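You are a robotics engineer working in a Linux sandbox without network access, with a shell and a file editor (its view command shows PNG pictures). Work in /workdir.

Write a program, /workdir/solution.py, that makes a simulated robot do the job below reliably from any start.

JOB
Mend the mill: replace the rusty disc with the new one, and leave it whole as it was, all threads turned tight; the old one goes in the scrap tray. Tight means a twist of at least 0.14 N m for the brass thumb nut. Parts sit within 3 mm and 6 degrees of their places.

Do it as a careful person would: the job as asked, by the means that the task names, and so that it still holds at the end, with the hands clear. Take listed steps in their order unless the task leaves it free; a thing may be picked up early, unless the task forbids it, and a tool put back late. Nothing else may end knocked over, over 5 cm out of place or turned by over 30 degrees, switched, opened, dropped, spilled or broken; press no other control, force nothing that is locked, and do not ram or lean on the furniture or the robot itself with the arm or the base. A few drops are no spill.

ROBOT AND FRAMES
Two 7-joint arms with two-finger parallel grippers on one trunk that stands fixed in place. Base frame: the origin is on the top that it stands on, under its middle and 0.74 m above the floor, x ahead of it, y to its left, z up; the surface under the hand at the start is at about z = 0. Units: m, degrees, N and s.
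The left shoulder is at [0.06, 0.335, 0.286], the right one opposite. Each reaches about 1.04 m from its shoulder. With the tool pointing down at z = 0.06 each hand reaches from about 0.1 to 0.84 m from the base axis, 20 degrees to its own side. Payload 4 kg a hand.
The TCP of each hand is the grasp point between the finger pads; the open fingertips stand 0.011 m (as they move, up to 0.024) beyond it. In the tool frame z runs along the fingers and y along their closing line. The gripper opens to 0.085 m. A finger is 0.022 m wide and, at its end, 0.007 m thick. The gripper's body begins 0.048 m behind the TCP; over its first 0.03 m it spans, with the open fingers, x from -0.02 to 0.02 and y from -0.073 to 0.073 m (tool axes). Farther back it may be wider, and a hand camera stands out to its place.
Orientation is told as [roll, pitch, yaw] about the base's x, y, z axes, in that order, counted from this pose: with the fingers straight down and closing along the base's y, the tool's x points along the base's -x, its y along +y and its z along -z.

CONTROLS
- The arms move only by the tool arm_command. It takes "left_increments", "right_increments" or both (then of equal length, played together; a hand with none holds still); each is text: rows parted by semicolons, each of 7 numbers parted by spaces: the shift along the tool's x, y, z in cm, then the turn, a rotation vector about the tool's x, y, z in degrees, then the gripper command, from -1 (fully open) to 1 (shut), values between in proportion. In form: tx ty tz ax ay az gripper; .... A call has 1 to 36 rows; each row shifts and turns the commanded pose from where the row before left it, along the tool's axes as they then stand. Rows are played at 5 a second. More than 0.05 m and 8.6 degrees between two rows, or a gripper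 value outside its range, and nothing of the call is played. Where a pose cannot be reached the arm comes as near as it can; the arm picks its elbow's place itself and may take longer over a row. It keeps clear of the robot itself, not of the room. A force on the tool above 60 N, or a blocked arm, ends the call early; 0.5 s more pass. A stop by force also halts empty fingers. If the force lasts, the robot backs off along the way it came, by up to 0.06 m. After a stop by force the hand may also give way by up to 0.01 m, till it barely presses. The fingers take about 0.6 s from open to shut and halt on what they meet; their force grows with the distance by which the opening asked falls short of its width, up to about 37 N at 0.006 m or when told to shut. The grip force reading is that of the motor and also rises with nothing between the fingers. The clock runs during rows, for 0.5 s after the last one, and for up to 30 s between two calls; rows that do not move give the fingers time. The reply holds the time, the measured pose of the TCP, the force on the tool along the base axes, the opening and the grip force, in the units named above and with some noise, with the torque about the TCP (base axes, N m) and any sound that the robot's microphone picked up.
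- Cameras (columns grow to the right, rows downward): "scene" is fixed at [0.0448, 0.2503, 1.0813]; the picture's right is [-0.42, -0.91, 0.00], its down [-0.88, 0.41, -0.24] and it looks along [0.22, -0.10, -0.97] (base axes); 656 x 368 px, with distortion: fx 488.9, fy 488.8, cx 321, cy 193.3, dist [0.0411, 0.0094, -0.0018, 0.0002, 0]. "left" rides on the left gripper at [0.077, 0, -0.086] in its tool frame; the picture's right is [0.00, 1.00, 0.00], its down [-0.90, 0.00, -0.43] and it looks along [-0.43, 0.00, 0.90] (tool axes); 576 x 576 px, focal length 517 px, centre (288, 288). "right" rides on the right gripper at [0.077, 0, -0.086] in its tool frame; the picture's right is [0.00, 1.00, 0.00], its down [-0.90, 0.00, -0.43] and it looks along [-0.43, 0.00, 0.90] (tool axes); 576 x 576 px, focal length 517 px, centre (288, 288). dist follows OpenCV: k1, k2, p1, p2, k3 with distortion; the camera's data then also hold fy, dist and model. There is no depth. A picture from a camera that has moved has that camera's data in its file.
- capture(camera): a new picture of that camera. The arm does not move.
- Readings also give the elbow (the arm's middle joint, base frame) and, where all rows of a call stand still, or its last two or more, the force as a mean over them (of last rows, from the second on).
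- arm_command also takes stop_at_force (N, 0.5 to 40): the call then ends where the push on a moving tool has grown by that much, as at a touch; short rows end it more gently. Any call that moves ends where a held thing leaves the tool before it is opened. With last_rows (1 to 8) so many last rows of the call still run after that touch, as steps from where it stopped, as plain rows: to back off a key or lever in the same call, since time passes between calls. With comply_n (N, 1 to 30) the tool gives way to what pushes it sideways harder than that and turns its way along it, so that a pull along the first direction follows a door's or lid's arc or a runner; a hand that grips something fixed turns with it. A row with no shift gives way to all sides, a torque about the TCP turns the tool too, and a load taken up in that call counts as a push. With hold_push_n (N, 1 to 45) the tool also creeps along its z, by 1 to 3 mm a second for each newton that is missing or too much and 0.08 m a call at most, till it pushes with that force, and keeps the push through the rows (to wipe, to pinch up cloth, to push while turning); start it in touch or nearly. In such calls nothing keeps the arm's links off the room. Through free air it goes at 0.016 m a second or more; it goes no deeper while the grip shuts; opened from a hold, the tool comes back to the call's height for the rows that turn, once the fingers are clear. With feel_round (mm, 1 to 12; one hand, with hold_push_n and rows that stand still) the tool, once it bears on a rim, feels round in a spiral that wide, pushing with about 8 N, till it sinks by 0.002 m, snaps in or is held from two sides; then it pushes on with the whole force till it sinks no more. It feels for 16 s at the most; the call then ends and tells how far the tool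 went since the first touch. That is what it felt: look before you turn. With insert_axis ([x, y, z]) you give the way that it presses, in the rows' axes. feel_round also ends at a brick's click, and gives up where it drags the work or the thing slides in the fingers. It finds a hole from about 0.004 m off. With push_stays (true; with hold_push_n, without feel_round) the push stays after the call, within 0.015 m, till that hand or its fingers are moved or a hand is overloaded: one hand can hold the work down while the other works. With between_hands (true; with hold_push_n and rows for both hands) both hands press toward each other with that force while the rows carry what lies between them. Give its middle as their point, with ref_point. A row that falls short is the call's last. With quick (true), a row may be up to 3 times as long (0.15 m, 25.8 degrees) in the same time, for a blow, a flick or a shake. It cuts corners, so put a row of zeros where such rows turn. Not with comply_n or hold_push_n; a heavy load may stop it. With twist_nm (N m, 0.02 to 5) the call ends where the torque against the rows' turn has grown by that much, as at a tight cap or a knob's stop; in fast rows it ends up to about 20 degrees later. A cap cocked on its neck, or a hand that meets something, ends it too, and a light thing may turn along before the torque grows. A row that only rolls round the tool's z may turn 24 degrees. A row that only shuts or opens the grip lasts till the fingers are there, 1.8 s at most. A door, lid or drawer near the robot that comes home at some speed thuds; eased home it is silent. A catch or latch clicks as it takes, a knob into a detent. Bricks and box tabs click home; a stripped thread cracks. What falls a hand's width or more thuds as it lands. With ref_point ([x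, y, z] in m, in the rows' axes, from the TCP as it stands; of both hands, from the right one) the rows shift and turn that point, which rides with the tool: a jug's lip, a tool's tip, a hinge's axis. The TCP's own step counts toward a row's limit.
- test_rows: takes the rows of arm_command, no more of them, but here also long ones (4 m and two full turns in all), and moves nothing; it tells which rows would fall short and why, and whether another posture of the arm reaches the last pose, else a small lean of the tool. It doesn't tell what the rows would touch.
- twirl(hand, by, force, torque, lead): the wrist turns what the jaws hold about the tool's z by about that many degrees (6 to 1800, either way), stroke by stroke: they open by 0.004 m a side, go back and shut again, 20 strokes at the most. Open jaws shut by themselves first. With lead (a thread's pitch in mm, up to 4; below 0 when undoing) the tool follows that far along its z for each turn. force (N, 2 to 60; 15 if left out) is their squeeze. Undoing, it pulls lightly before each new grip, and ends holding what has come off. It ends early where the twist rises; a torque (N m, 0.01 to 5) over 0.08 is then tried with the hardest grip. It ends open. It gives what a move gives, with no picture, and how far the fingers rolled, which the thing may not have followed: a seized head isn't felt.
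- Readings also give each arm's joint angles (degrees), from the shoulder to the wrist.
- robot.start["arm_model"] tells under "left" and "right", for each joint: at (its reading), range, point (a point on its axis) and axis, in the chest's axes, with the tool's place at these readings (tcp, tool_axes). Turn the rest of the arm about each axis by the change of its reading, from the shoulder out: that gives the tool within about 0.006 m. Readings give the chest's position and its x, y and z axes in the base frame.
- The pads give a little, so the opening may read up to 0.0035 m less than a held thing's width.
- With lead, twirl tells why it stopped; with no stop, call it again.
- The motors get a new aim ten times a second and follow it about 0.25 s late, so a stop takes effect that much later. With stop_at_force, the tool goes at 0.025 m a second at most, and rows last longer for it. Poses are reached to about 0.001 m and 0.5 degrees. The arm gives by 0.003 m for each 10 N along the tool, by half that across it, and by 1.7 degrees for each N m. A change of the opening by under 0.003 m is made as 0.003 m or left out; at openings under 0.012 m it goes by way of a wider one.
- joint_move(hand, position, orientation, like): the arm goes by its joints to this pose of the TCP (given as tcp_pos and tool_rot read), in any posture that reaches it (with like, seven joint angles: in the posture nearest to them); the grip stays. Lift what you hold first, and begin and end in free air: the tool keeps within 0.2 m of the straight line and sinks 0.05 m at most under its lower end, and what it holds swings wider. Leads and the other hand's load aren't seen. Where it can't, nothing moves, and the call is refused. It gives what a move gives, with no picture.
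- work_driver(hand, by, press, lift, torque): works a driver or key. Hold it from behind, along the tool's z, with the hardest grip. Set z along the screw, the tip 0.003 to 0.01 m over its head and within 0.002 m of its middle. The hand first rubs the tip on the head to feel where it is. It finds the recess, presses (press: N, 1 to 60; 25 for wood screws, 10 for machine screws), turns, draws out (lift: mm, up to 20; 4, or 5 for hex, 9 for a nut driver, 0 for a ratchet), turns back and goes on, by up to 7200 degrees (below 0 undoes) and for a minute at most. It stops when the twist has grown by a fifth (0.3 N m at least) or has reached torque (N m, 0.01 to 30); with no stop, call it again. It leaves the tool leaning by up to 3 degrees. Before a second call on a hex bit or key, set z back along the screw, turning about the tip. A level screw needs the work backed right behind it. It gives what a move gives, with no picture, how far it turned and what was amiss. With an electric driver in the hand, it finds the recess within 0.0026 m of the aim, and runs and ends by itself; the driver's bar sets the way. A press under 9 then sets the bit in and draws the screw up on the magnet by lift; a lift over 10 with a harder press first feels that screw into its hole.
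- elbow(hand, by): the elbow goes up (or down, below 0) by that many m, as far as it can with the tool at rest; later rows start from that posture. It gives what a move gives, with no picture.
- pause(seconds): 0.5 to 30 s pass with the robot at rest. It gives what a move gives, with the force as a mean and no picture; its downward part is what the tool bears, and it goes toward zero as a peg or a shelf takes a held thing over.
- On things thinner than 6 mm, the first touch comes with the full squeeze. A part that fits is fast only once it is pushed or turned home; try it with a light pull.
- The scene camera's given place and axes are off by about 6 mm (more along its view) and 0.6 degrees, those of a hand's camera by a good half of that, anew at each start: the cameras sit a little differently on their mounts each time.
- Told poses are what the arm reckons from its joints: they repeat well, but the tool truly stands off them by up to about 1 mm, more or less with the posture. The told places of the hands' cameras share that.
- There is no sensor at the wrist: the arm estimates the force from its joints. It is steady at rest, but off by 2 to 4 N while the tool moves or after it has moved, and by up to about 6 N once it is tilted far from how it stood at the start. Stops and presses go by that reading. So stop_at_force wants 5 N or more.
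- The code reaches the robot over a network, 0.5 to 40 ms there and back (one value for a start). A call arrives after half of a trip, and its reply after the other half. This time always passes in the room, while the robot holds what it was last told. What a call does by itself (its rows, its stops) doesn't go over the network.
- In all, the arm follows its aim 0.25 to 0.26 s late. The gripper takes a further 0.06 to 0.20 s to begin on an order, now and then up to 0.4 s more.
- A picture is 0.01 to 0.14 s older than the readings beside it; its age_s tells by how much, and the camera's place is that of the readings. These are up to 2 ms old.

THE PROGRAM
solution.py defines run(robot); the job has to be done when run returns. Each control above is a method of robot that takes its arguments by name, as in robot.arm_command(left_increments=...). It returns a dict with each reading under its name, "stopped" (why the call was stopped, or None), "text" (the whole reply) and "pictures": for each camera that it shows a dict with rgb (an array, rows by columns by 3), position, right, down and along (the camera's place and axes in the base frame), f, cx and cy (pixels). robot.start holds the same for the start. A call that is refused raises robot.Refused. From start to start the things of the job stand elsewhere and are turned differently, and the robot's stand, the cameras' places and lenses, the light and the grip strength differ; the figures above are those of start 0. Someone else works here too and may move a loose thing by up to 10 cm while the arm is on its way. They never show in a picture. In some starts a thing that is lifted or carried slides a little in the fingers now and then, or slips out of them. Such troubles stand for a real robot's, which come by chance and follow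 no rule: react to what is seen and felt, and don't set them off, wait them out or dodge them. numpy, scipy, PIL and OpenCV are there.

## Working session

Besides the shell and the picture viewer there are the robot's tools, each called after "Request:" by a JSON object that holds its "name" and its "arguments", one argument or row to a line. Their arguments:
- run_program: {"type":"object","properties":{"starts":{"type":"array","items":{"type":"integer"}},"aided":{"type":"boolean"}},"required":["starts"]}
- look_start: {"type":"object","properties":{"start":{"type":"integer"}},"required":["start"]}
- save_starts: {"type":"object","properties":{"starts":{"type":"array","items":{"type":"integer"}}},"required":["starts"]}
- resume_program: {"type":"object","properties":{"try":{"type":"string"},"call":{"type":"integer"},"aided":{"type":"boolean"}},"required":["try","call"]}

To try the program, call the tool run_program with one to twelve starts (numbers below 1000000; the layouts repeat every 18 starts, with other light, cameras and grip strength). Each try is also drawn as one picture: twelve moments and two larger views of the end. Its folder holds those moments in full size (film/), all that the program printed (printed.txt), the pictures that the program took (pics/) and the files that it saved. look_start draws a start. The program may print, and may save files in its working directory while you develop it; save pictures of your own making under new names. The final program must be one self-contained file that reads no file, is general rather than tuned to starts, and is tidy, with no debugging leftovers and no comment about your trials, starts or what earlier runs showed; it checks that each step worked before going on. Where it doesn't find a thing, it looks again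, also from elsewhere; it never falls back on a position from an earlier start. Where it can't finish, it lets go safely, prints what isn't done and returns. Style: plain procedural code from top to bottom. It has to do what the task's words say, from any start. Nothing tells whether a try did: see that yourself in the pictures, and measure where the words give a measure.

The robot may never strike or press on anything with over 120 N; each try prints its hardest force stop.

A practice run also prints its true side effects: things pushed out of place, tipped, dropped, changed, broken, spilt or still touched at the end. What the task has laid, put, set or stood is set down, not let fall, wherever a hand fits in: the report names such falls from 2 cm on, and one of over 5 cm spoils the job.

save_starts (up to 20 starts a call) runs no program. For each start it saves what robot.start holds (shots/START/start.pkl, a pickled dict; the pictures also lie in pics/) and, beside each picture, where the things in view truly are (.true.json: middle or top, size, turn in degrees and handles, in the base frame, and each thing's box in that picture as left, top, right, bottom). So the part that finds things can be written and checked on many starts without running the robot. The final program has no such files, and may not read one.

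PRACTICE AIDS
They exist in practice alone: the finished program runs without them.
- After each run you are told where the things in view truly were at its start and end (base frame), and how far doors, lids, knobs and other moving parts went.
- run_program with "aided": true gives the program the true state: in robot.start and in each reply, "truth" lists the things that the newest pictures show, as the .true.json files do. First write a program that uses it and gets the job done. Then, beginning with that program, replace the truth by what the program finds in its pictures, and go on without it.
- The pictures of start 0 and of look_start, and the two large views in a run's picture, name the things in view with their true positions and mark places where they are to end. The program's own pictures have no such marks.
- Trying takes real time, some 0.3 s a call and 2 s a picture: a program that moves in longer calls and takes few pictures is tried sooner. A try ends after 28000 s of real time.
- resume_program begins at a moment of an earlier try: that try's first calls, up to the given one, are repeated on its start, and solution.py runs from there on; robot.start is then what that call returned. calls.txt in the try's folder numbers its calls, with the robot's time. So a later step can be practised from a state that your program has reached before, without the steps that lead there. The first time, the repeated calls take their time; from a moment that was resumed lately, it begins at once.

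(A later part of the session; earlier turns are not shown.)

```bash
cd /workdir && cat w/s2.py
```

```text
# ---------------------------------------------------------------- arms

DOWN = pose_of(turn=(0, 180, 0))
SIDE = {'left': 1, 'right': -1}
OPEN, WIDE = 0.042, 0.085
UPPER_ARM, FOREARM, WRIST_TO_TCP = 0.42, 0.314, 0.31

# The round piece by which a part is gripped: its width, the height of the grip point on
# the part's axis, and how far the fingertips reach past that point.
HOLDS = {'nut': (0.030, 0.0113, 0.006), 'crank': (0.0254, 0.042, 0.0107),
         'old disc': (0.0176, 0.04, 0.0137), 'new disc': (0.0176, 0.04, 0.0137)}


def opening_of(hand):
    return STATE['reply'][f'{hand}_grip_width']


def tool_pose(hand):
    turn = Rotation.from_euler('xyz', STATE['reply'][f'{hand}_tool_rot'], degrees=True)
    return pose_of(STATE['reply'][f'{hand}_tcp_pos'], turn.as_rotvec(degrees=True)) @ DOWN


def load_of(hand):
    """The name of the part in this hand, if there is one."""
    return STATE['load']['name'] if STATE['load'].get('hand') == hand else None


def wrist_of(hand, tools):
    """From the shoulder to the wrist."""
    return tools[..., :3, 3] - WRIST_TO_TCP * tools[..., :3, 2] - STATE['shoulder'][hand]


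def yaw_of(tools):
    return np.degrees(np.arctan2(-tools[..., 1, 0] - tools[..., 0, 1], tools[..., 1, 1] - tools[..., 0, 0]))


def roll_of(hand, tools):
    """About how far the wrist is rolled from the middle of its range."""
    return wrapped(yaw_of(tools) - heading(wrist_of(hand, tools)) + 180)


def pointing_down(hand, position, roll):
    yaw = heading(position - STATE['shoulder'][hand]) - 180 + roll
    return pose_of(position, yaw * UP) @ DOWN


def way(hand, goals, pace, swing=8.4):
    """Poses on straight lines from the hand's aim through the goals.

    The lines only bend to keep off the shoulder, and the wrist rolls the way that its range allows.
    """
    stops, shoulder = np.array([STATE['aim'][hand], *goals]), STATE['shoulder'][hand]
    rolls = roll_of(hand, stops)
    rolls[0] = wrapped(rolls[0], -SIDE[hand] * STATE['reply'][f'{hand}_joint angles'][6])
    yaws = np.outer(heading(wrist_of(hand, stops)) - 180 + rolls, UP)
    leans = Rotation.from_matrix((stops @ DOWN @ pose_of(turn=-yaws))[:, :3, :3]).as_rotvec(degrees=True)
    marks = np.column_stack([stops[:, :3, 3] - shoulder, yaws, leans])
    steps = []
    for a, b in zip(marks, marks[1:]):
        length, yaw, lean = np.linalg.norm((b - a).reshape(3, 3), axis=1)
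        steps += list(np.linspace(a, b, int(max(length / pace, (yaw + lean) / swing)) + 2)[1:])
    position, yaw, lean = np.hsplit(np.array(steps), 3)
    least = min(0.23, np.linalg.norm(marks[:, :2], axis=1).min())
    position[:, :2] *= np.maximum(1, least / np.linalg.norm(position[:, :2], axis=1, keepdims=True))
    return pose_of(shoulder + position, lean) @ pose_of(turn=yaw) @ DOWN


def rows_for(hand, poses):
    """The rows that lead through the poses, and the aim that they end at."""
    aim, rows = STATE['aim'][hand], []
    for pose in poses:
        step = np.linalg.inv(aim) @ pose
        shift = np.round(100 * step[:3, 3], 2)
        turn = np.round(Rotation.from_matrix(step[:3, :3]).as_rotvec(degrees=True), 1)
        aim = aim @ pose_of(shift / 100, turn)
        rows.append(' '.join(f'{v:.3f}' for v in (*shift, *turn, 1 - 2 * STATE['jaws'][hand] / WIDE)))
    return rows, aim


def in_reach(hand, goals):
    rows = rows_for(hand, way(hand, goals, 0.2, 40))[0]
    try:
        return 'every row is in reach' in STATE['robot'].test_rows(**{f'{hand}_increments': ';'.join(rows)})['text']
    except STATE['robot'].Refused:
        return False


def play(hand, poses, **guard):
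    """Moves through the poses and tells whether nothing stopped the hand. Notices a lost load."""
    for first in range(0, len(poses), 36):
        rows, aim = rows_for(hand, poses[first:first + 36])
        STATE['reply'] = STATE['robot'].arm_command(**{f'{hand}_increments': ';'.join(rows)}, **guard)
        stopped = STATE['reply']['stopped']
        STATE['aim'][hand] = tool_pose(hand) if stopped else aim
        name = load_of(hand)
        if name:
            STATE['at'][name] = tool_pose(hand) @ STATE['load']['held']
            if opening_of(hand) < HOLDS[name][0] - 0.005 or 'left the tool' in (stopped or ''):
                STATE['load'] = {}
                raise Trouble(f'the {name} slipped out of the fingers')
        if stopped:
            return False
    return True


def set_jaws(hand, opening):
    if opening != STATE['jaws'][hand]:
        STATE['jaws'][hand] = opening
        play(hand, [STATE['aim'][hand]])


def move(hand, goal, pace=0.03, **guard):
    """Moves straight to the goal and comes to rest there; tells whether nothing stopped the hand."""
    return play(hand, [*way(hand, [goal], pace), goal], **guard)


def arrive(hand, goal, pace=0.03, within=0.003, **guard):
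    """Moves straight to the goal and makes sure that the tool is there."""
    unhindered = move(hand, goal, pace, **guard)
    for _ in range(3):
        miss = tool_pose(hand)[:3, 3] - goal[:3, 3]
        askew = Rotation.from_matrix(tool_pose(hand)[:3, :3].T @ goal[:3, :3]).magnitude()
        if not unhindered or np.linalg.norm(miss) > 0.012 or np.degrees(askew) > 6:
            STATE['aim'][hand] = tool_pose(hand)
            raise Trouble(f'the {hand} hand was held up on its way')
        if np.linalg.norm(miss) < within:
            return
        STATE['aim'][hand] = nudged(STATE['aim'][hand], 0.7 * miss)
        unhindered = move(hand, goal)


def creep(hand, goal, within=0.003):
    """Goes to the goal slowly enough to stop at a touch."""
    arrive(hand, goal, 0.005, within, stop_at_force=10)


def raised(pose, level):
    return nudged(pose, UP * max(0.0, level - pose[2, 3]))


def backed_off(tools, distance):
    return tools @ pose_of([0, 0, -distance])


def bare_table():
    """Which cells of the table's grid have been seen bare."""
    return cv2.medianBlur(np.uint8(STATE['bare']), 5)


def obstacles(without=None):
    """Points on all known things, and on mounds that stand for whatever else is not bare table."""
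    skins = {name: outward(pose, SHAPES[name]['skin']) for name, pose in STATE['at'].items()}
    depth = 0.01 * cv2.distanceTransform(1 - bare_table(), cv2.DIST_L2, 5) - 0.01
    mounds = (TABLE_GRID + np.minimum(1.8 * depth, 0.28)[..., None] * UP)[::2, ::2].reshape(-1, 3)
    mounds = mounds[mounds[:, 2] > 0.01]
    for skin in skins.values():
        mounds = mounds[cKDTree(skin[:, :2]).query(mounds[:, :2], distance_upper_bound=0.04)[0] > 0.04]
    return np.vstack([mounds, *(skin for name, skin in skins.items() if name != without)])


def safe_level(hand, poses):
    """The height of the TCP at which the hand and its load pass over everything along these poses."""
    def cells(points):
        return tuple(np.moveaxis(np.int32(100 * points[..., :2] + 150).clip(0, 299), -1, 0))

    name = load_of(hand)
    body = box_corners(hand_boxes(opening_of(hand))).reshape(-1, 3) + [0, 0, 0.018]
    if name:
        body = np.vstack([body, outward(STATE['load']['held'], SHAPES[name]['skin'])])
    swept, points, skyline = outward(poses, body), obstacles(without=name), np.full((300, 300), 0.05)
    np.maximum.at(skyline, cells(points), points[:, 2])
    skyline = cv2.dilate(skyline, cv2.getStructuringElement(cv2.MORPH_ELLIPSE, (11, 11)))
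    return (skyline[cells(swept)] - swept[..., 2] + poses[:, 2:3, 3]).max() + 0.012


def lift_elbow(hand):
    """Raises an elbow that has sunk to one side, where it could meet a wall or the other arm."""
    aside = towards(heading(wrist_of(hand, tool_pose(hand))) + 90)
    for _ in range(6):
        if abs((STATE['reply'][f'{hand}_elbow'] - STATE['shoulder'][hand]) @ aside) > 0.04:
            STATE['reply'] = STATE['robot'].elbow(hand=hand, by=0.2)


def cross_over(hand, goal):
    """Takes the hand to, or over, the goal, passing above everything on the way."""
    level = safe_level(hand, np.array([STATE['aim'][hand], *way(hand, [goal], 0.03)]))
    if STATE['aim'][hand][2, 3] < level - 0.002:
        creep(hand, raised(STATE['aim'][hand], level))
    lift_elbow(hand)
    arrive(hand, raised(goal, level), 0.025)
    lift_elbow(hand)


def other(hand):
    return 'left' if hand == 'right' else 'right'


def parking(hand, work):
    """A place to park a hand clear of the work places, and how much room that leaves.

    It lies no farther out than the shoulder or the things on the table: beyond may be a wall.
    """
    shoulder, side = STATE['shoulder'][hand], SIDE[hand]
    limit = max([side * shoulder[1], *(side * STATE['at'][name][1, 3] + 0.1 for name in STATE['sure'])])
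    spots = np.array([shoulder * [1, 1, 0] + 0.3 * towards(side * angle) + 0.38 * UP for angle in range(0, 76, 15)])
    spots = spots[side * spots[:, 1] <= limit]
    room = np.minimum(cKDTree(np.reshape(work, (-1, 3))[:, :2]).query(spots[:, :2])[0], 0.28)
    return spots[room.argmax()], room.max()


def park(hand, work):
    spot = parking(hand, work)[0]
    if np.linalg.norm(spot - STATE['aim'][hand][:3, 3]) > 0.02:
        cross_over(hand, pointing_down(hand, STATE['aim'][hand][:3, 3], 0))
        cross_over(hand, pointing_down(hand, spot, 0))


def make_room(hand, work):
    """Gets the other hand out of this one's way."""
    if STATE['working'] != hand or apart(STATE['aim'][other(hand)], pose_of(work)) < 0.26:
        park(other(hand), work)
    STATE['working'] = hand


def hindrance(hand, work):
    """What speaks against working there with this hand: a change of hands, and the other one in the way."""
    return 0.5 * (hand != STATE['working']) + excess(0.26, parking(other(hand), work)[1], 0.03)


# ---------------------------------------------------------------- choosing how to grip

NO_GO = 1000.0


def excess(value, limit, unit):
    return (np.maximum(value - limit, 0) / unit) ** 2


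def strain(hand, tools):
    """How awkward each tool pose is for the arm; NO_GO and more where it is out of reach."""
    wrist = wrist_of(hand, tools)
    span = np.linalg.norm(wrist, axis=-1, keepdims=True)
    along = wrist / span
    rise = UP - along * along[..., 2:]
    rise /= np.linalg.norm(rise, axis=-1, keepdims=True) + 1e-9
    ahead = np.clip((span ** 2 + FOREARM ** 2 - UPPER_ARM ** 2) / (2 * span * FOREARM), -1, 1)
    forearm = ahead * along - np.sqrt(1 - ahead ** 2) * rise
    bend = np.degrees(np.arccos(np.clip((forearm * tools[..., :3, 2]).sum(-1), -1, 1)))
    elbow = wrist - FOREARM * forearm
    behind = -(elbow * wrist)[..., :2].sum(-1) / (np.linalg.norm(wrist[..., :2], axis=-1) + 1e-9)
    tips = outward(tools, np.array([[0, 0, 0], [0.105, 0, -0.1], [0, 0, -0.2]]))
    posts = np.min([np.linalg.norm((tips - post)[..., :2], axis=-1).min(-1)
                    for post in (np.zeros(3), *STATE['shoulder'].values())], axis=0)
    span, roll, lean = span[..., 0], abs(roll_of(hand, tools)), 180 - tilt_of(tools)
    beyond = (span < 0.248) | (span > 0.728) | (roll > 165) | (bend > 115) | (lean > 66) | (posts < 0.09)
    return (excess(0.3, span, 0.045) + excess(span, 0.66, 0.04) + excess(roll, 110, 30) + roll / 400
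            + excess(bend, 95, 12) + excess(behind, 0.04, 0.025) + excess(0.17, posts, 0.03)
            + excess(lean, 0, 30) + NO_GO * beyond)


def crowding(tools, points):
    """How near the open hand comes to the points and the table on its way in; NO_GO where it touches."""
    boxes = hand_boxes(OPEN)
    boxes[-2:] += np.array([[-0.005], [0.005]])
    gaps = outward(tools, box_corners(boxes).reshape(-1, 3))[..., 2].min(1)
    points = points[cKDTree(tools[:, :3, 3]).query(points)[0] < 0.2]
    for first in range(0, len(tools) if len(points) else 0, 200):
        some = slice(first, first + 200)
        x, y, z = np.moveaxis(inward(tools[some], points).astype(np.float32), -1, 0)
        for low, high in boxes.astype(np.float32):
            gap = np.max([low[0] - x, x - high[0], low[1] - y, y - high[1], z - high[2]], axis=0)
            gaps[some] = np.minimum(gaps[some], gap.min(1))
    return excess(0.005, gaps, 0.0015) + NO_GO * (gaps < 0.001)


def grips_of(name):
    """Tool poses in a part's frame that hold it by its round piece, and how unsure each one is."""
    _, height, bite = HOLDS[name]
    spins = np.arange(-180, 180, 15) if name == 'crank' else [0]
    leans = np.arange(-180, 180, 7.5) if name == 'nut' else np.arange(-90, 91, 7.5)
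    spin, lean, aside, short = (a.ravel() for a in np.meshgrid(spins, leans, [0, -0.004, 0.004], [0, 0.003]))
    shift = np.column_stack([aside, 0 * aside, bite - short - fingertip(OPEN)])
    grips = (pose_of(height * UP, np.outer(spin, UP)) @ pose_of(turn=np.outer(lean, [0, 1, 0]))
             @ DOWN @ pose_of(shift))
    return grips, abs(spin) / 60 + np.minimum(abs(lean) / 12, 2.5) + abs(aside) / 0.004 + short / 0.002


def twins(name, pose):
    """The poses in which a part looks the same as in this one."""
    return pose @ pose_of(turn=np.outer([0] if name == 'crank' else np.arange(0, 360, 15), UP))


def places(name, base):
    """The poses in which a part can be set down on a base or on the table, and how unwelcome each is."""
    if base != 'table':
        yaws = [STATE['crank yaw']] if (name, base) == ('crank', 'mill') else np.arange(0, 360, 15)
        return STATE['at'][base] @ pose_of(SEATS[name][base] * UP, np.outer(yaws, UP)), np.zeros(len(yaws))
    skin, spots = SHAPES[name]['skin'], TABLE_GRID[::4, ::4].reshape(-1, 3)
    room = np.minimum(0.01 * cv2.distanceTransform(bare_table(), cv2.DIST_L2, 5)[::4, ::4].ravel(),
                      cKDTree(obstacles(without=name)[:, :2]).query(spots[:, :2])[0])
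    room -= np.linalg.norm(skin[:, :2], axis=1).max()
    dislike = (np.linalg.norm((spots - STATE['at'][name][:3, 3])[:, :2], axis=1) / 0.15
               + excess(0.09, room, 0.02) + NO_GO * (room < 0.025))
    tilts = [0, 90, -90, 180] if name == 'nut' else [0]
    spot, yaw, tilt = (a.ravel() for a in np.meshgrid(np.argsort(dislike)[:16], np.arange(0, 360, 30), tilts))
    poses = pose_of(spots[spot], np.outer(yaw, UP)) @ pose_of(turn=np.outer(tilt, [0, 1, 0]))
    poses[:, 2, 3] -= outward(poses, skin)[..., 2].min(1)
    return poses, dislike[spot] + abs(tilt) / 2


def easiest(hand, poses, dislike, grips, points):
    """For each grip the pose of the part that suits the hand best, and what that costs."""
    tools = poses[None] @ grips[:, None]
    costs = strain(hand, tools) + dislike + NO_GO * (strain(hand, backed_off(tools, 0.08)) >= NO_GO)
    order = np.argsort(costs, axis=1)[:, :48]
    rows = np.arange(len(grips))[:, None]
    tools, costs = tools[rows, order], costs[rows, order]
    if (costs < NO_GO).any():
        costs[costs < NO_GO] += crowding(tools[costs < NO_GO], points)
    return poses[order[rows[:, 0], costs.argmin(1)]], costs.min(1)


def refuge(name, base):
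    """Where a part can be put down to be gripped anew on its way to the base."""
    return 'table' if name != 'crank' else 'rest' if base == 'mill' else 'mill'


def plan_move(name, base):
    """Chooses a hand and a grip that get the part to the base, or else to a stop on the way there."""
    stops = {'rest' if name == 'crank' else 'table': 20.0, base: 0.0}
    plans = []
    for hand in SIDE:
        grips, doubts = grips_of(name)
        starts, costs = easiest(hand, twins(name, STATE['at'][name]), 0.0, grips, obstacles())
        able = costs < NO_GO
        starts, grips, costs = starts[able], grips[able], (costs + doubts)[able]
        for stop, detour in stops.items() if able.any() else ():
            ends, more = easiest(hand, *places(name, stop), grips, obstacles(without=name))
            total = costs + more + detour
            plans += [(total[i] + hindrance(hand, [starts[i, :3, 3], ends[i, :3, 3]]),
                       hand, stop, starts[i], ends[i], grips[i]) for i in np.argsort(total)[:12]]
    for total, hand, stop, start, end, grip in sorted(plans, key=lambda plan: plan[0]):
        if total < NO_GO:
            make_room(hand, start[:3, 3])
            first, last = start @ grip, end @ grip
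            if in_reach(hand, [raised(first, 0.18), first, raised(first, 0.18), raised(last, 0.18), last]):
                STATE['at'][name] = start
                return hand, grip, stop
    raise Trouble(f'the fingers cannot get at the {name}')
```

```bash
cd /workdir && cat w/s3.py; cat w/dbg.py; cat w/build.sh; cat w/show.py
```

```text
# ---------------------------------------------------------------- finding things

# How high a part's origin lies when it sits on a base. The nut's is where its thread begins.
SEATS = {'nut': {'mill': 0.114}, 'crank': {'mill': 0.055, 'rest': 0.015},
         'old disc': {'mill': 0.05, 'tray': 0.004}, 'new disc': {'mill': 0.05}}
NUT_TIGHT = 0.107
FOUND = 0.55


def look(camera):
    """A new view. A part in that hand is measured anew and then masked like the fingers."""
    view = make_view(camera, STATE['robot'].capture(camera=camera)['pictures'][camera])
    name = load_of(camera)
    if name:
        measure_load(view, name)
        blank_out(view, outward(STATE['at'][name], SHAPES[name]['skin']))
    pixels = project(view, TABLE_GRID)
    tint = sample(cv2.blur(view['tint'], (5, 5)), pixels)
    STATE['bare'] |= (abs(tint) < 0.1).all(-1) & (sample(view['free'], pixels) > 0.9)
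    return view


def measure_load(view, name):
    """Finds how the part lies in the fingers; it can slide and pivot only in the plane of the pads."""
    tool, held = tool_pose(view['camera']), STATE['load']['held']
    views = [dict(view, told=np.linalg.inv(tool) @ view['told'], maps={})]
    slack = np.array([0.002, 0.0005, 0.002, 1, 4, 3 if name == 'crank' else 0.3])
    fits = [refine(views, name, held, slack, (10, 6, 4, 3, 2))]
    if fits[0][1] < 0.7:
        jitter = RANDOM.normal(size=(4000, 6)) * slack * [2, 1, 2, 1, 3, 2]
        grip_point = pose_of(HOLDS[name][1] * UP)
        trials = nudged(held @ grip_point, jitter[:, :3], jitter[:, 3:]) @ np.linalg.inv(grip_point)
        pose, quality = search(views, name, trials, slack)
        fits.append((pose, quality - 0.08))
    pose, quality = best_of(fits)
    if quality > 0.4:
        STATE['load']['held'] = pose
    STATE['at'][name] = tool @ STATE['load']['held']


def seat_of(name):
    """What a thing sits on properly, if anything."""
    pose = STATE['at'][name]
    for base, height in SEATS.get(name, {}).items():
        below = height - NUT_TIGHT if name == 'nut' else 0
        if (base in STATE['at'] and apart(pose, STATE['at'][base]) < (0.025 if base == 'tray' else 0.005)
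                and -0.003 - below < pose[2, 3] - height < 0.003 and tilt_of(pose) < 7):
            return base
    return 'table' if abs(pose[2, 3]) < 0.003 and tilt_of(pose) < 5 else None


def slack_on(name, seat):
    """How far a thing can be off its expected pose on that seat (m, degrees)."""
    yaw = 5 if name in ('crank', 'rest', 'tray') else 0
    if seat in ('table', 'tray'):
        return [0.005, 0.005, 0, 0, 0, yaw]
    if seat and name == 'crank':
        return [0.002, 0.002, 0.001, 2, 2, yaw]
    if seat:
        return [0.0003, 0.0003, 0.003 if name == 'nut' else 0.0003, 0, 0, 0]
    return [0.003, 0.003, 0.003, 4, 4, 4]


def remember(name, pose):
    """Notes a thing's pose; what sits on it goes along."""
    for part in [p for p in SEATS if p in STATE['at'] and seat_of(p) == name]:
        STATE['at'][part] = pose @ np.linalg.inv(STATE['at'][name]) @ STATE['at'][part]
    STATE['at'][name] = pose


def track(view, name, least=0.45):
    """Measures a thing where it is expected and tells whether it is there."""
    expected, slack = STATE['at'][name], np.array(slack_on(name, seat_of(name)))
    pose, quality = refine([view], name, expected, slack)
    if quality < 0.7:
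        jitter = RANDOM.normal(size=(600, 6)) * slack
        other, better = search([view], name, nudged(expected, jitter[:, :3], jitter[:, 3:]), slack)
        if better > quality + 0.08:
            pose, quality = other, better
    there = quality > least and colour_match(view, name, pose[None])[0] > 0.3
    if there:
        remember(name, pose)
    return there


def expect(view, name, least=0.45):
    if not track(view, name, least):
        STATE['sure'].discard(name)
        raise Trouble(f'the {name} is not where it was')


def grid_round(middle, reach, step, heights=(0.0,)):
    line = np.arange(-reach, reach, step)
    return np.stack(np.meshgrid(middle[0] + line, middle[1] + line, heights), -1).reshape(-1, 3)


def fallen_poses(views, name, middle, reach):
    """Trial poses, turned any way, that put a part where the views show its colour."""
    colour, anchors = next(iter(SHAPES[name]['colours'].items()))
    step = max(SHAPES[name]['grain'], reach / 70)
    points = grid_round(middle, reach, step, np.arange(0.003, 0.15, step)).reshape(-1, 1, 3)
    shows, sees = np.zeros((2, len(points)))
    for view in views:
        for some in np.array_split(np.arange(len(points)), len(points) // 30000 + 1):
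            pixels = project(view, points[some])
            shows[some] += sample(coarse_maps(view, name, 1)[1][colour], pixels)[:, 0]
            sees[some] += sample(view['free'], pixels)[:, 0]
    points = points[shows > np.maximum(0.6 * sees, 0.5 * len(views)), 0]
    if not len(points):
        return np.zeros((0, 4, 4))
    count = 120000
    turns = Rotation.from_quat(RANDOM.normal(size=(count, 4))).as_rotvec(degrees=True)
    turns[::2, :2] *= 0.2
    poses = pose_of(RANDOM.choice(points, count), turns) @ pose_of(-RANDOM.choice(anchors, count))
    lowest = (poses[:, 2, :3] @ SHAPES[name]['skin'][::7].T).min(1) + poses[:, 2, 3]
    in_mill = np.linalg.norm(poses[:, :2, 3] - STATE['at']['mill'][:2, 3], axis=1) < 0.15
    return poses[(lowest > -0.006) & ((lowest < 0.02) | in_mill)]


def find(views, name, middle, reach):
    """The best fit of a thing near a place: on one of its seats, standing on the table or fallen."""
    spots = grid_round(middle, reach, SHAPES[name]['grain'])
    turned = slack_on(name, 'table')[5] > 0
    trials = {'table': pose_of(spots, np.outer(RANDOM.uniform(0, 360 * turned, len(spots)), UP))}
    for base, height in SEATS.get(name, {}).items():
        if base in STATE['at'] and base != 'tray':
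            yaw, sink = (a.ravel() for a in np.meshgrid(np.arange(0, 360 * turned + 1, 3),
                                                        [0, 0.003, 0.007] if name == 'nut' else [0]))
            trials[base] = STATE['at'][base] @ pose_of(np.outer(height - sink, UP), np.outer(yaw, UP))
    fits = []
    for seat, poses in trials.items():
        pose, quality = search(views, name, poses, slack_on(name, seat))
        # Down in the bowl, which mirrors the rust, little more than half of the old disc's outline shows.
        fits.append((pose, quality / (0.6 if (name, seat) == ('old disc', 'mill') else 1)))
    if name in STATE['handled'] and best_of(fits)[1] < 0.75:
        poses = fallen_poses(views, name, middle, reach)
        if len(poses):
            pose, quality = search(views, name, poses, [0.005, 0.005, 0.005, 12, 12, 12])
            fits.append((pose, quality - 0.06))
    return best_of(fits)


def viewpoint(hand, spot, distance, roll):
    """A pose from which the hand's camera looks down on a spot, leaning only if that is hard to reach."""
    down = pointing_down(hand, spot * [1, 1, 0], roll)
    axis = towards(heading(spot - STATE['shoulder'][hand]) - 90)
    tools = backed_off(nudged(down, turn=np.outer(np.arange(-30, 50, 5), axis)), distance)
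    highest = [raised(tool, 0.24) for tool in tools]
    return tools[(strain(hand, tools) + strain(hand, np.array(highest))).argmin()]


def nearest_hand(spot):
    costs = {hand: np.linalg.norm((spot - STATE['shoulder'][hand])[:2]) + hindrance(hand, spot)
             + strain(hand, viewpoint(hand, spot, 0.22, 0)) for hand in SIDE}
    return STATE['load'].get('hand') or min(costs, key=costs.get)


def look_round(hand, spot, distance):
    """Three views of a spot from different sides."""
    make_room(hand, spot)
    if not load_of(hand):
        set_jaws(hand, WIDE)
    views = []
    for roll in np.array([110, 0, -110]) * (1 if roll_of(hand, STATE['aim'][hand]) > 0 else -1):
        cross_over(hand, viewpoint(hand, spot, distance, roll))
        views.append(look(hand))
    return views


def overviews():
    """Ever more views of the whole table: the fixed camera's, then those of each hand."""
    yield [look('scene')]
    for x, y in ((0.34, 0.3), (0.34, -0.12), (0.55, -0.1)):
        spot = np.array([x, y, 0])
        yield look_round(nearest_hand(spot), spot, 0.36)


def on_table(pose):
    """Whether there is bare table round this place, as there is round anything real."""
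    distance = np.linalg.norm(TABLE_GRID - pose[:3, 3] * [1, 1, 0], axis=-1)
    around = STATE['bare'][(distance > 0.1) & (distance < 0.16)]
    return around.sum() > 200


def glimpse(views, name):
    """Notes about where a thing is, if one of the views shows it."""
    fits = [find([view], name, (0.5, 0.05), 0.6) for view in views]
    fits = [(pose, quality) for pose, quality in fits if quality > FOUND and on_table(pose)]
    if fits:
        remember(name, best_of(fits)[0])
    return bool(fits)


def examine_mill(hand):
    """Measures the mill's axis by its rim and its yaw by its handle; the first time also the camera."""
    spot = STATE['at']['mill'][:3, 3]
    views = look_round(hand, spot, 0.34)
    if hand not in STATE['calibrated']:
        views += look_round(hand, spot, 0.21)
        if not calibrate(views, pose_of(grid_round(spot, 0.12, 0.006, np.arange(-0.012, 0.013, 0.004)))):
            return False
        STATE['calibrated'].add(hand)
    pose, quality = find(views, 'mill', spot, 0.15)
    if quality < FOUND:
        return False
    trials, slack = nudged(pose, turn=np.outer(np.arange(0, 360, 2), UP)), [0, 0, 0, 0, 0, 5]
    pose, quality = best_of(search([view], 'handle', trials, slack) for view in views)
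    if quality > 0.4:
        remember('mill', refine(views, 'handle', pose, slack)[0])
    return quality > 0.4


def ready(hand):
    if hand not in STATE['calibrated'] and not examine_mill(hand):
        raise Trouble(f'the {hand} hand cannot make out the mill')


def examine(name):
    """Looks for a thing from close by, round the place where it was last."""
    for _ in range(3):
        spot = STATE['at'][name][:3, 3].copy()
        hand = nearest_hand(spot)
        if name == 'mill':
            found = examine_mill(hand)
        else:
            ready(hand)
            pose, quality = find(look_round(hand, spot, 0.16 + min(spot[2], 0.07)), name, spot, 0.15)
            found = quality > 0.4
            if found:
                remember(name, pose)
        if not found or apart(STATE['at'][name], pose_of(spot)) < 0.04:
            break
    return found


def locate(name):
    """Makes sure where a thing is: where it was last, else wherever it shows."""
    if name not in {'table', *STATE['sure']}:
        if not examine(name) and not any(glimpse(views, name) and examine(name) for views in overviews()):
            raise Stuck(f'the {name} was not found')
        STATE['sure'].add(name)


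def survey():
    """Finds everything that the job needs before anything is touched."""
    wanted = ['mill', 'new disc', 'tray', 'rest']
    for views in overviews():
        wanted = [name for name in wanted if not glimpse(views, name)]
        if not wanted:
            break
    else:
        raise Stuck(f'the {wanted[0]} was not found')
    locate('mill')
    mill, hand = STATE['at']['mill'], STATE['working']
    cross_over(hand, viewpoint(hand, mill[:3, 3], 0.21, 0))
    trials = mill @ pose_of(SEATS['crank']['mill'] * UP, np.outer(np.arange(0, 360, 2), UP))
    crank, quality = search([look(hand)], 'crank', trials, slack_on('crank', 'mill'))
    if quality < 0.4:
        raise Trouble('the crank was not found on the mill')
    STATE['crank yaw'] = wrapped(heading(crank[:3, 0]) - heading(mill[:3, 0]))
    STATE['at'].update({'crank': crank, 'nut': nudged(mill, NUT_TIGHT * UP),
                        'old disc': nudged(mill, SEATS['old disc']['mill'] * UP)})
    STATE['sure'].update(['nut', 'crank', 'old disc'])


# ---------------------------------------------------------------- handling parts

PITCH = 0.00125
HALF_STROKE = 122
TCP_OVER_NUT = 0.029


def reach_for(hand, name, grip):
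    """Brings the open fingers round a part, looking at it on the way and once they are there."""
    ready(hand)
    make_room(hand, STATE['at'][name][:3, 3])
    cross_over(hand, backed_off(STATE['at'][name] @ grip, 0.08))
    set_jaws(hand, OPEN)
    creep(hand, backed_off(STATE['at'][name] @ grip, 0.08))
    view, seat = look(hand), seat_of(name)
    if seat in ('mill', 'rest'):
        expect(view, seat)
    if seat != 'mill' or 'disc' not in name:
        expect(view, name, 0.25)
        creep(hand, STATE['at'][name] @ grip, 0.0015)
        expect(look(hand), name, 0.25)
    creep(hand, STATE['at'][name] @ grip, 0.0015)


def take_hold(hand, name):
    STATE['handled'].add(name)
    set_jaws(hand, HOLDS[name][0] - 0.01)
    if abs(opening_of(hand) - HOLDS[name][0] + 0.001) > 0.004:
        raise Trouble(f'the fingers did not get a proper hold of the {name}')
    STATE['load'] = {'hand': hand, 'name': name, 'held': np.linalg.inv(tool_pose(hand)) @ STATE['at'][name]}


def let_go(hand):
    STATE['load'] = {}
    set_jaws(hand, OPEN)


def over_nut(hand, roll, rise=0.0):
    """The tool's pose for turning the nut on the spindle."""
    position = STATE['at']['mill'][:3, 3] + (STATE['at']['nut'][2, 3] + TCP_OVER_NUT + rise) * UP
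    return pointing_down(hand, position, roll)


def reach_for_nut(roll):
    hand = min(SIDE, key=lambda hand: strain(hand, over_nut(hand, 0)) + hindrance(hand, STATE['at']['nut'][:3, 3]))
    reach_for(hand, 'nut', np.linalg.inv(STATE['at']['nut']) @ over_nut(hand, roll))
    return hand


def watch_nut(hand):
    """Measures anew where the mill stands and how high the nut is on its thread."""
    view = look(hand)
    expect(view, 'mill')
    STATE['at']['nut'] = nudged(STATE['at']['mill'], STATE['at']['nut'][2, 3] * UP)
    expect(view, 'nut', 0.25)
    return STATE['at']['nut'][2, 3]


def unscrew():
    """Turns the nut off the spindle, stroke by stroke. Returns the hand that then holds it."""
    hand = reach_for_nut(-HALF_STROKE)
    for stroke in range(16):
        height = watch_nut(hand)
        arrive(hand, over_nut(hand, -HALF_STROKE), within=0.0015)
        rise = PITCH * 2 * HALF_STROKE / 360
        near_end = height + rise > SEATS['nut']['mill'] - 0.002 or stroke > 8
        turned = over_nut(hand, HALF_STROKE - 50, rise)
        pulled, lifted = (over_nut(hand, HALF_STROKE, rise + pull) for pull in (0.0018, 0.009))
        back = over_nut(hand, HALF_STROKE, rise)
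        pressed = [over_nut(hand, turn - HALF_STROKE, -0.003) for turn in (0, 30)]
        take_hold(hand, 'nut')
        # Pressing down keeps the mill from turning along while the nut is broken loose.
        stops = (pressed if stroke == 0 else []) + ([turned, pulled, back] if near_end else [back])
        if not play(hand, way(hand, stops, 0.001)):
            raise Trouble('the nut does not turn')
        if near_end and move(hand, lifted, 0.001, stop_at_force=6) and track(look(hand), 'mill'):
            return hand
        move(hand, back, 0.002)
        let_go(hand)
        STATE['at']['nut'] = nudged(STATE['at']['mill'], min(height + rise, SEATS['nut']['mill']) * UP)
        arrive(hand, over_nut(hand, -HALF_STROKE))
    raise Trouble('the nut does not come off')


def pick_up(name, base):
    """Takes a part in a grip that suits where it goes next. Returns that base, or a stop on the way."""
    if name == 'nut' and seat_of('nut') == 'mill':
        unscrew()
        return base
    hand, grip, stop = plan_move(name, base)
    reach_for(hand, name, grip)
    take_hold(hand, name)
    return stop


def set_down(base):
    """Sets the part in the hand down on a base, lets go of it and backs off."""
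    hand, name = STATE['load']['hand'], STATE['load']['name']
    top = 0.0 if base == 'table' else SHAPES[base]['skin'][:, 2].max()

    def best_place():
        grip = np.linalg.inv(STATE['load']['held'])
        poses, costs = easiest(hand, *places(name, base), grip[None], obstacles(without=name))
        if costs[0] >= NO_GO:
            raise Trouble(f'the {name} cannot be set on the {base} in this grip')
        return poses[0]

    def tool_for(pose):
        return pose @ np.linalg.inv(STATE['load']['held'])

    cross_over(hand, STATE['aim'][hand])
    look(hand)
    place = best_place()
    make_room(hand, place[:3, 3])
    cross_over(hand, tool_for(place))
    for attempt in range(5):
        view = look(hand)
        if base in ('mill', 'rest'):
            before = STATE['at'][base]
            expect(view, base)
            place = STATE['at'][base] @ np.linalg.inv(before) @ place
        aside = towards(120 * attempt) * (0.0012 if attempt > 1 else 0)
        entry = nudged(place, aside + (max(top - place[2, 3], 0) + 0.005) * UP)
        creep(hand, tool_for(entry), 0.0009)
        move(hand, tool_for(nudged(place, aside - 0.004 * UP)), 0.003, stop_at_force=6)
        if STATE['at'][name][2, 3] - place[2, 3] < 0.0022:
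            break
        cross_over(hand, tool_for(place))
    else:
        raise Trouble(f'the {name} does not go onto the {base}')
    let_go(hand)
    STATE['at'][name] = place
    creep(hand, backed_off(STATE['aim'][hand], 0.08))
    view = look(hand)
    if base != 'table':
        expect(view, base)
    if not track(view, name):
        STATE['sure'].discard(name)


def recover(name, trouble):
    """After a mishap: distrusts what may have moved, and backs an empty hand off."""
    print(f'Trying again: {trouble}.')
    hand = STATE['working']
    if not load_of(hand):
        STATE['sure'] -= {name, 'mill'}
        set_jaws(hand, OPEN)
        if STATE['aim'][hand][2, 3] < 0.17:
            move(hand, backed_off(STATE['aim'][hand], 0.06), 0.005, stop_at_force=10)


def bring(name, base):
    """Moves a part onto a base or the table, and sees that it sits there."""
    failures = 0
    for _ in range(10):
        try:
            locate('mill')
            if STATE['load']:
                failures += 1
                stop = refuge(name, base) if failures > 1 else base
            else:
                failures = 0
                locate(base)
                locate(name)
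                if seat_of(name) == base:
                    return
                stop = pick_up(name, base)
            locate(stop)
            set_down(stop)
        except Trouble as trouble:
            recover(name, trouble)
    raise Stuck(f'the {name} could not be put on the {base}')


def twirl(hand, by, torque):
    """Turns the nut down; tells whether it came up against that torque."""
    STATE['reply'] = STATE['robot'].twirl(hand=hand, by=by, lead=PITCH / MM, torque=torque)
    STATE['aim'][hand], STATE['jaws'][hand] = tool_pose(hand), opening_of(hand)
    return 'rose to the torque' in (STATE['reply']['stopped'] or '')


def tighten():
    """Runs the nut down its thread and turns it tight."""
    hand = reach_for_nut(60)
    for _ in range(12):
        tight = twirl(hand, 360, 0.2)
        set_jaws(hand, OPEN)
        down = watch_nut(hand) < NUT_TIGHT + 0.0015
        arrive(hand, over_nut(hand, 60), within=0.0015)
        if tight and down and twirl(hand, 30, 0.25):
            set_jaws(hand, OPEN)
            creep(hand, backed_off(STATE['aim'][hand], 0.08))
            return
    raise Trouble('the nut does not get tight')


# ---------------------------------------------------------------- the job

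def begin(robot):
    start = robot.start
    STATE.update({'robot': robot, 'reply': start, 'at': {}, 'sure': set(), 'load': {}, 'working': None,
                  'calibrated': set(), 'handled': set(), 'table tint': {}, 'bare': np.zeros(TABLE_GRID.shape[:2], bool),
                  'mount': {camera: np.eye(4) for camera in ('scene', *SIDE)}})
    STATE['aim'] = {hand: tool_pose(hand) for hand in SIDE}
    STATE['jaws'] = {hand: min(opening_of(hand), WIDE) for hand in SIDE}
    STATE['shoulder'] = {hand: np.add(start['chest position'], start['arm_model'][hand]['point'][1])
                         for hand in SIDE}


def run(robot):
    begin(robot)
    try:
        survey()
        bring('nut', 'table')
        bring('crank', 'rest')
        bring('old disc', 'tray')
        bring('new disc', 'mill')
        STATE['sure'].discard('mill')
        bring('crank', 'mill')
        bring('nut', 'mill')
        tighten()
        park(STATE['working'], STATE['at']['mill'][:3, 3])
        print('The mill is mended.')
    except (Trouble, Stuck) as trouble:
        print(f'Not finished: {trouble}.')


# ======================= practice logging (not part of the solution)
import time as _time, traceback as _tb
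_T = {}; _NAMES = {'food mill bowl': 'mill', 'new disc': 'new disc', 'mill crank': 'crank', 'brass thumb nut': 'nut', 'rusty disc': 'old disc', 'scrap tray': 'tray', 'crank rest': 'rest'}
_D = {'depth': 0, 'n': 0, 'robot': None}
def _f(p):
    if isinstance(p, np.ndarray) and p.shape == (4, 4): return '(%.1f %.1f %.1f y%.1f t%.1f)' % (*(p[:3, 3] * 1000), heading(p[:3, 0]), tilt_of(p))
    if isinstance(p, np.ndarray): return str(np.round(p, 3)) if p.size < 7 else 'arr%s' % (p.shape,)
    if isinstance(p, dict): return 'view'
    if isinstance(p, (list, tuple)): return '[' + ' '.join(_f(q) for q in p[:7]) + ']'
    if isinstance(p, (float, np.floating)): return '%.3g' % p
    return str(p)
def _log(*a): print('%6.1f' % STATE.get('reply', {}).get('t', 0), '  ' * _D['depth'] + ' '.join(str(x) for x in a), flush=True)
def _tr(name):
    t = _T.get(name)
    return '' if not t else 'TRUE c(%.0f %.0f %.0f) y%s t%s z%s' % (*(np.array(t['centre']) * 1000), t['yaw'], t['tilt'], t['foot_top_z'])
def _wrap(fn, enter=False, after=None):
    g = globals()[fn]
    def w(*a, **k):
        if enter: _log('>', fn, _f(a), k or '')
        _D['depth'] += enter; t0 = _time.process_time()
        try: r = g(*a, **k)
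        finally: _D['depth'] -= enter
        dt = _time.process_time() - t0
        if not enter or r is not None: _log('<' if enter else '-', fn, '' if enter else _f(a), '=', _f(r), after(*a) if after else '', '%.1fs' % dt if dt > 1.5 else '')
        return r
    globals()[fn] = w
class _Robot:
    def __init__(s, r): s.r = r; s.start = r.start; s.Refused = r.Refused
    def __getattr__(s, n):
        def call(**k):
            if n == 'arm_command' and 'hook' in _D: _D['hook'](s.r, k)
            r = getattr(s.r, n)(**k); _D['n'] += 1
            for t in r.get('truth', []):
                if 'centre' in t and t['name'] in _NAMES: _T[_NAMES[t['name']]] = t
            if n == 'capture': _log('[%d] picture' % _D['n'], k['camera'])
            elif n == 'test_rows':
                if 'every row' not in r['text']: _log('[%d] test_rows' % _D['n'], r['text'][:300].replace('\n', ' | '))
            else:
                h = k.get('hand') or [x for x in SIDE if x + '_increments' in k][0]
                ex = [l[:110] for l in r['text'].split('\n') if not l.startswith(('left_', 'right_', 'chest', 't:')) and 'joints allow' not in l and not l.startswith('truth')]
                print('%6.1f' % r['t'], '  ' * _D['depth'] + '[%d]' % _D['n'], n[:5], h[0], len(k.get(h + '_increments', '').split(';')), {a: b for a, b in k.items() if 'incr' not in a and a != 'hand'} or '', np.round(np.array(r[h + '_tcp_pos']) * 1000, 1).tolist(), r[h + '_tool_rot'], 'F', r[h + '_contact_force'], 'w', r[h + '_grip_width'], 'q', [int(q) for q in r[h + '_joint angles']], 'e', [int(1000 * q) for q in r[h + '_elbow']], ex or '', flush=True)
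            return r
        return call
for _n in ('survey', 'bring', 'locate', 'examine', 'examine_mill', 'pick_up', 'unscrew', 'reach_for', 'set_down', 'tighten', 'plan_move', 'park', 'recover', 'glimpse'): _wrap(_n, True)
_wrap('find', after=lambda v, n, *a: _tr(n))
_wrap('calibrate', after=lambda v, m: '%s %s' % (np.round(STATE['mount'][v[0]['camera']][:3, 3] * 1000, 2), np.round(Rotation.from_matrix(STATE['mount'][v[0]['camera']][:3, :3]).as_rotvec(degrees=True), 2)))
_refine, _search = refine, search
def refine(v, n, *a):
    r = _refine(v, n, *a); _D['q'] = _D.get('q', []) + ['%.2f' % r[1]]; return r
def search(v, n, *a):
    q = _D.get('q', []); r = _search(v, n, *a); _D['q'] = q + ['s%.2f' % r[1]]
    if n == 'handle': _log('handle', _f(r), _tr('mill'))
    return r
def _qs(): return 'q ' + ' '.join(_D.get('q', []))
for _n, _a in (('track', lambda v, n, *a: _f(STATE['at'][n]) + ' ' + _qs() + ' ' + _tr(n)), ('measure_load', lambda v, n: _f(STATE['at'][n]) + ' held' + _f(STATE['load']['held']) + ' ' + _qs() + ' ' + _tr(n))):
    def _mk(g):
        def w(*a):
            _D['q'] = []; return g(*a)
        return w
    globals()[_n] = _mk(globals()[_n]); _wrap(_n, after=_a)
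_run = run
def run(robot):
    try: _run(_Robot(robot))
    except Exception: print(_tb.format_exc())
#!/bin/bash
# build.sh [extra files...] : solution.py = program + extras
cd /workdir; cat w/s1.py w/s2.py w/s3.py "$@" > solution.py; python3 -c "import ast;ast.parse(open('solution.py').read())" && python3 -c "exec(open('solution.py').read())" && wc -l solution.py
import sys,re
f=sys.argv[1]; a=float(sys.argv[2]) if len(sys.argv)>2 else 0; b=float(sys.argv[3]) if len(sys.argv)>3 else 1e9
mode=sys.argv[4] if len(sys.argv)>4 else 'a'
t=0
for l in open(f'/workdir/runs/{f}/printed.txt'):
    m=re.match(r'\s*([\d.]+) ',l)
    if m: t=float(m.group(1))
    if not a<=t<=b: continue
    if 'picture' in l or ' handle ' in l: continue
    if mode=='s' and re.search(r'\[\d+\] (arm_c|elbow)',l) and not re.search(r"\['",l): continue
    if mode=='s' and ('> locate' in l or 'elbow' in l or '> examine' in l or '< examine' in l or 'glimpse' in l): continue
    l=re.sub(r' +',' ',l).replace(', ',' ').replace("{'stop_at_force': ",'{f').replace('out of reach approached as far as the arm can','OOR').replace('arm_c ','')
    print(l.rstrip()[:230])
```

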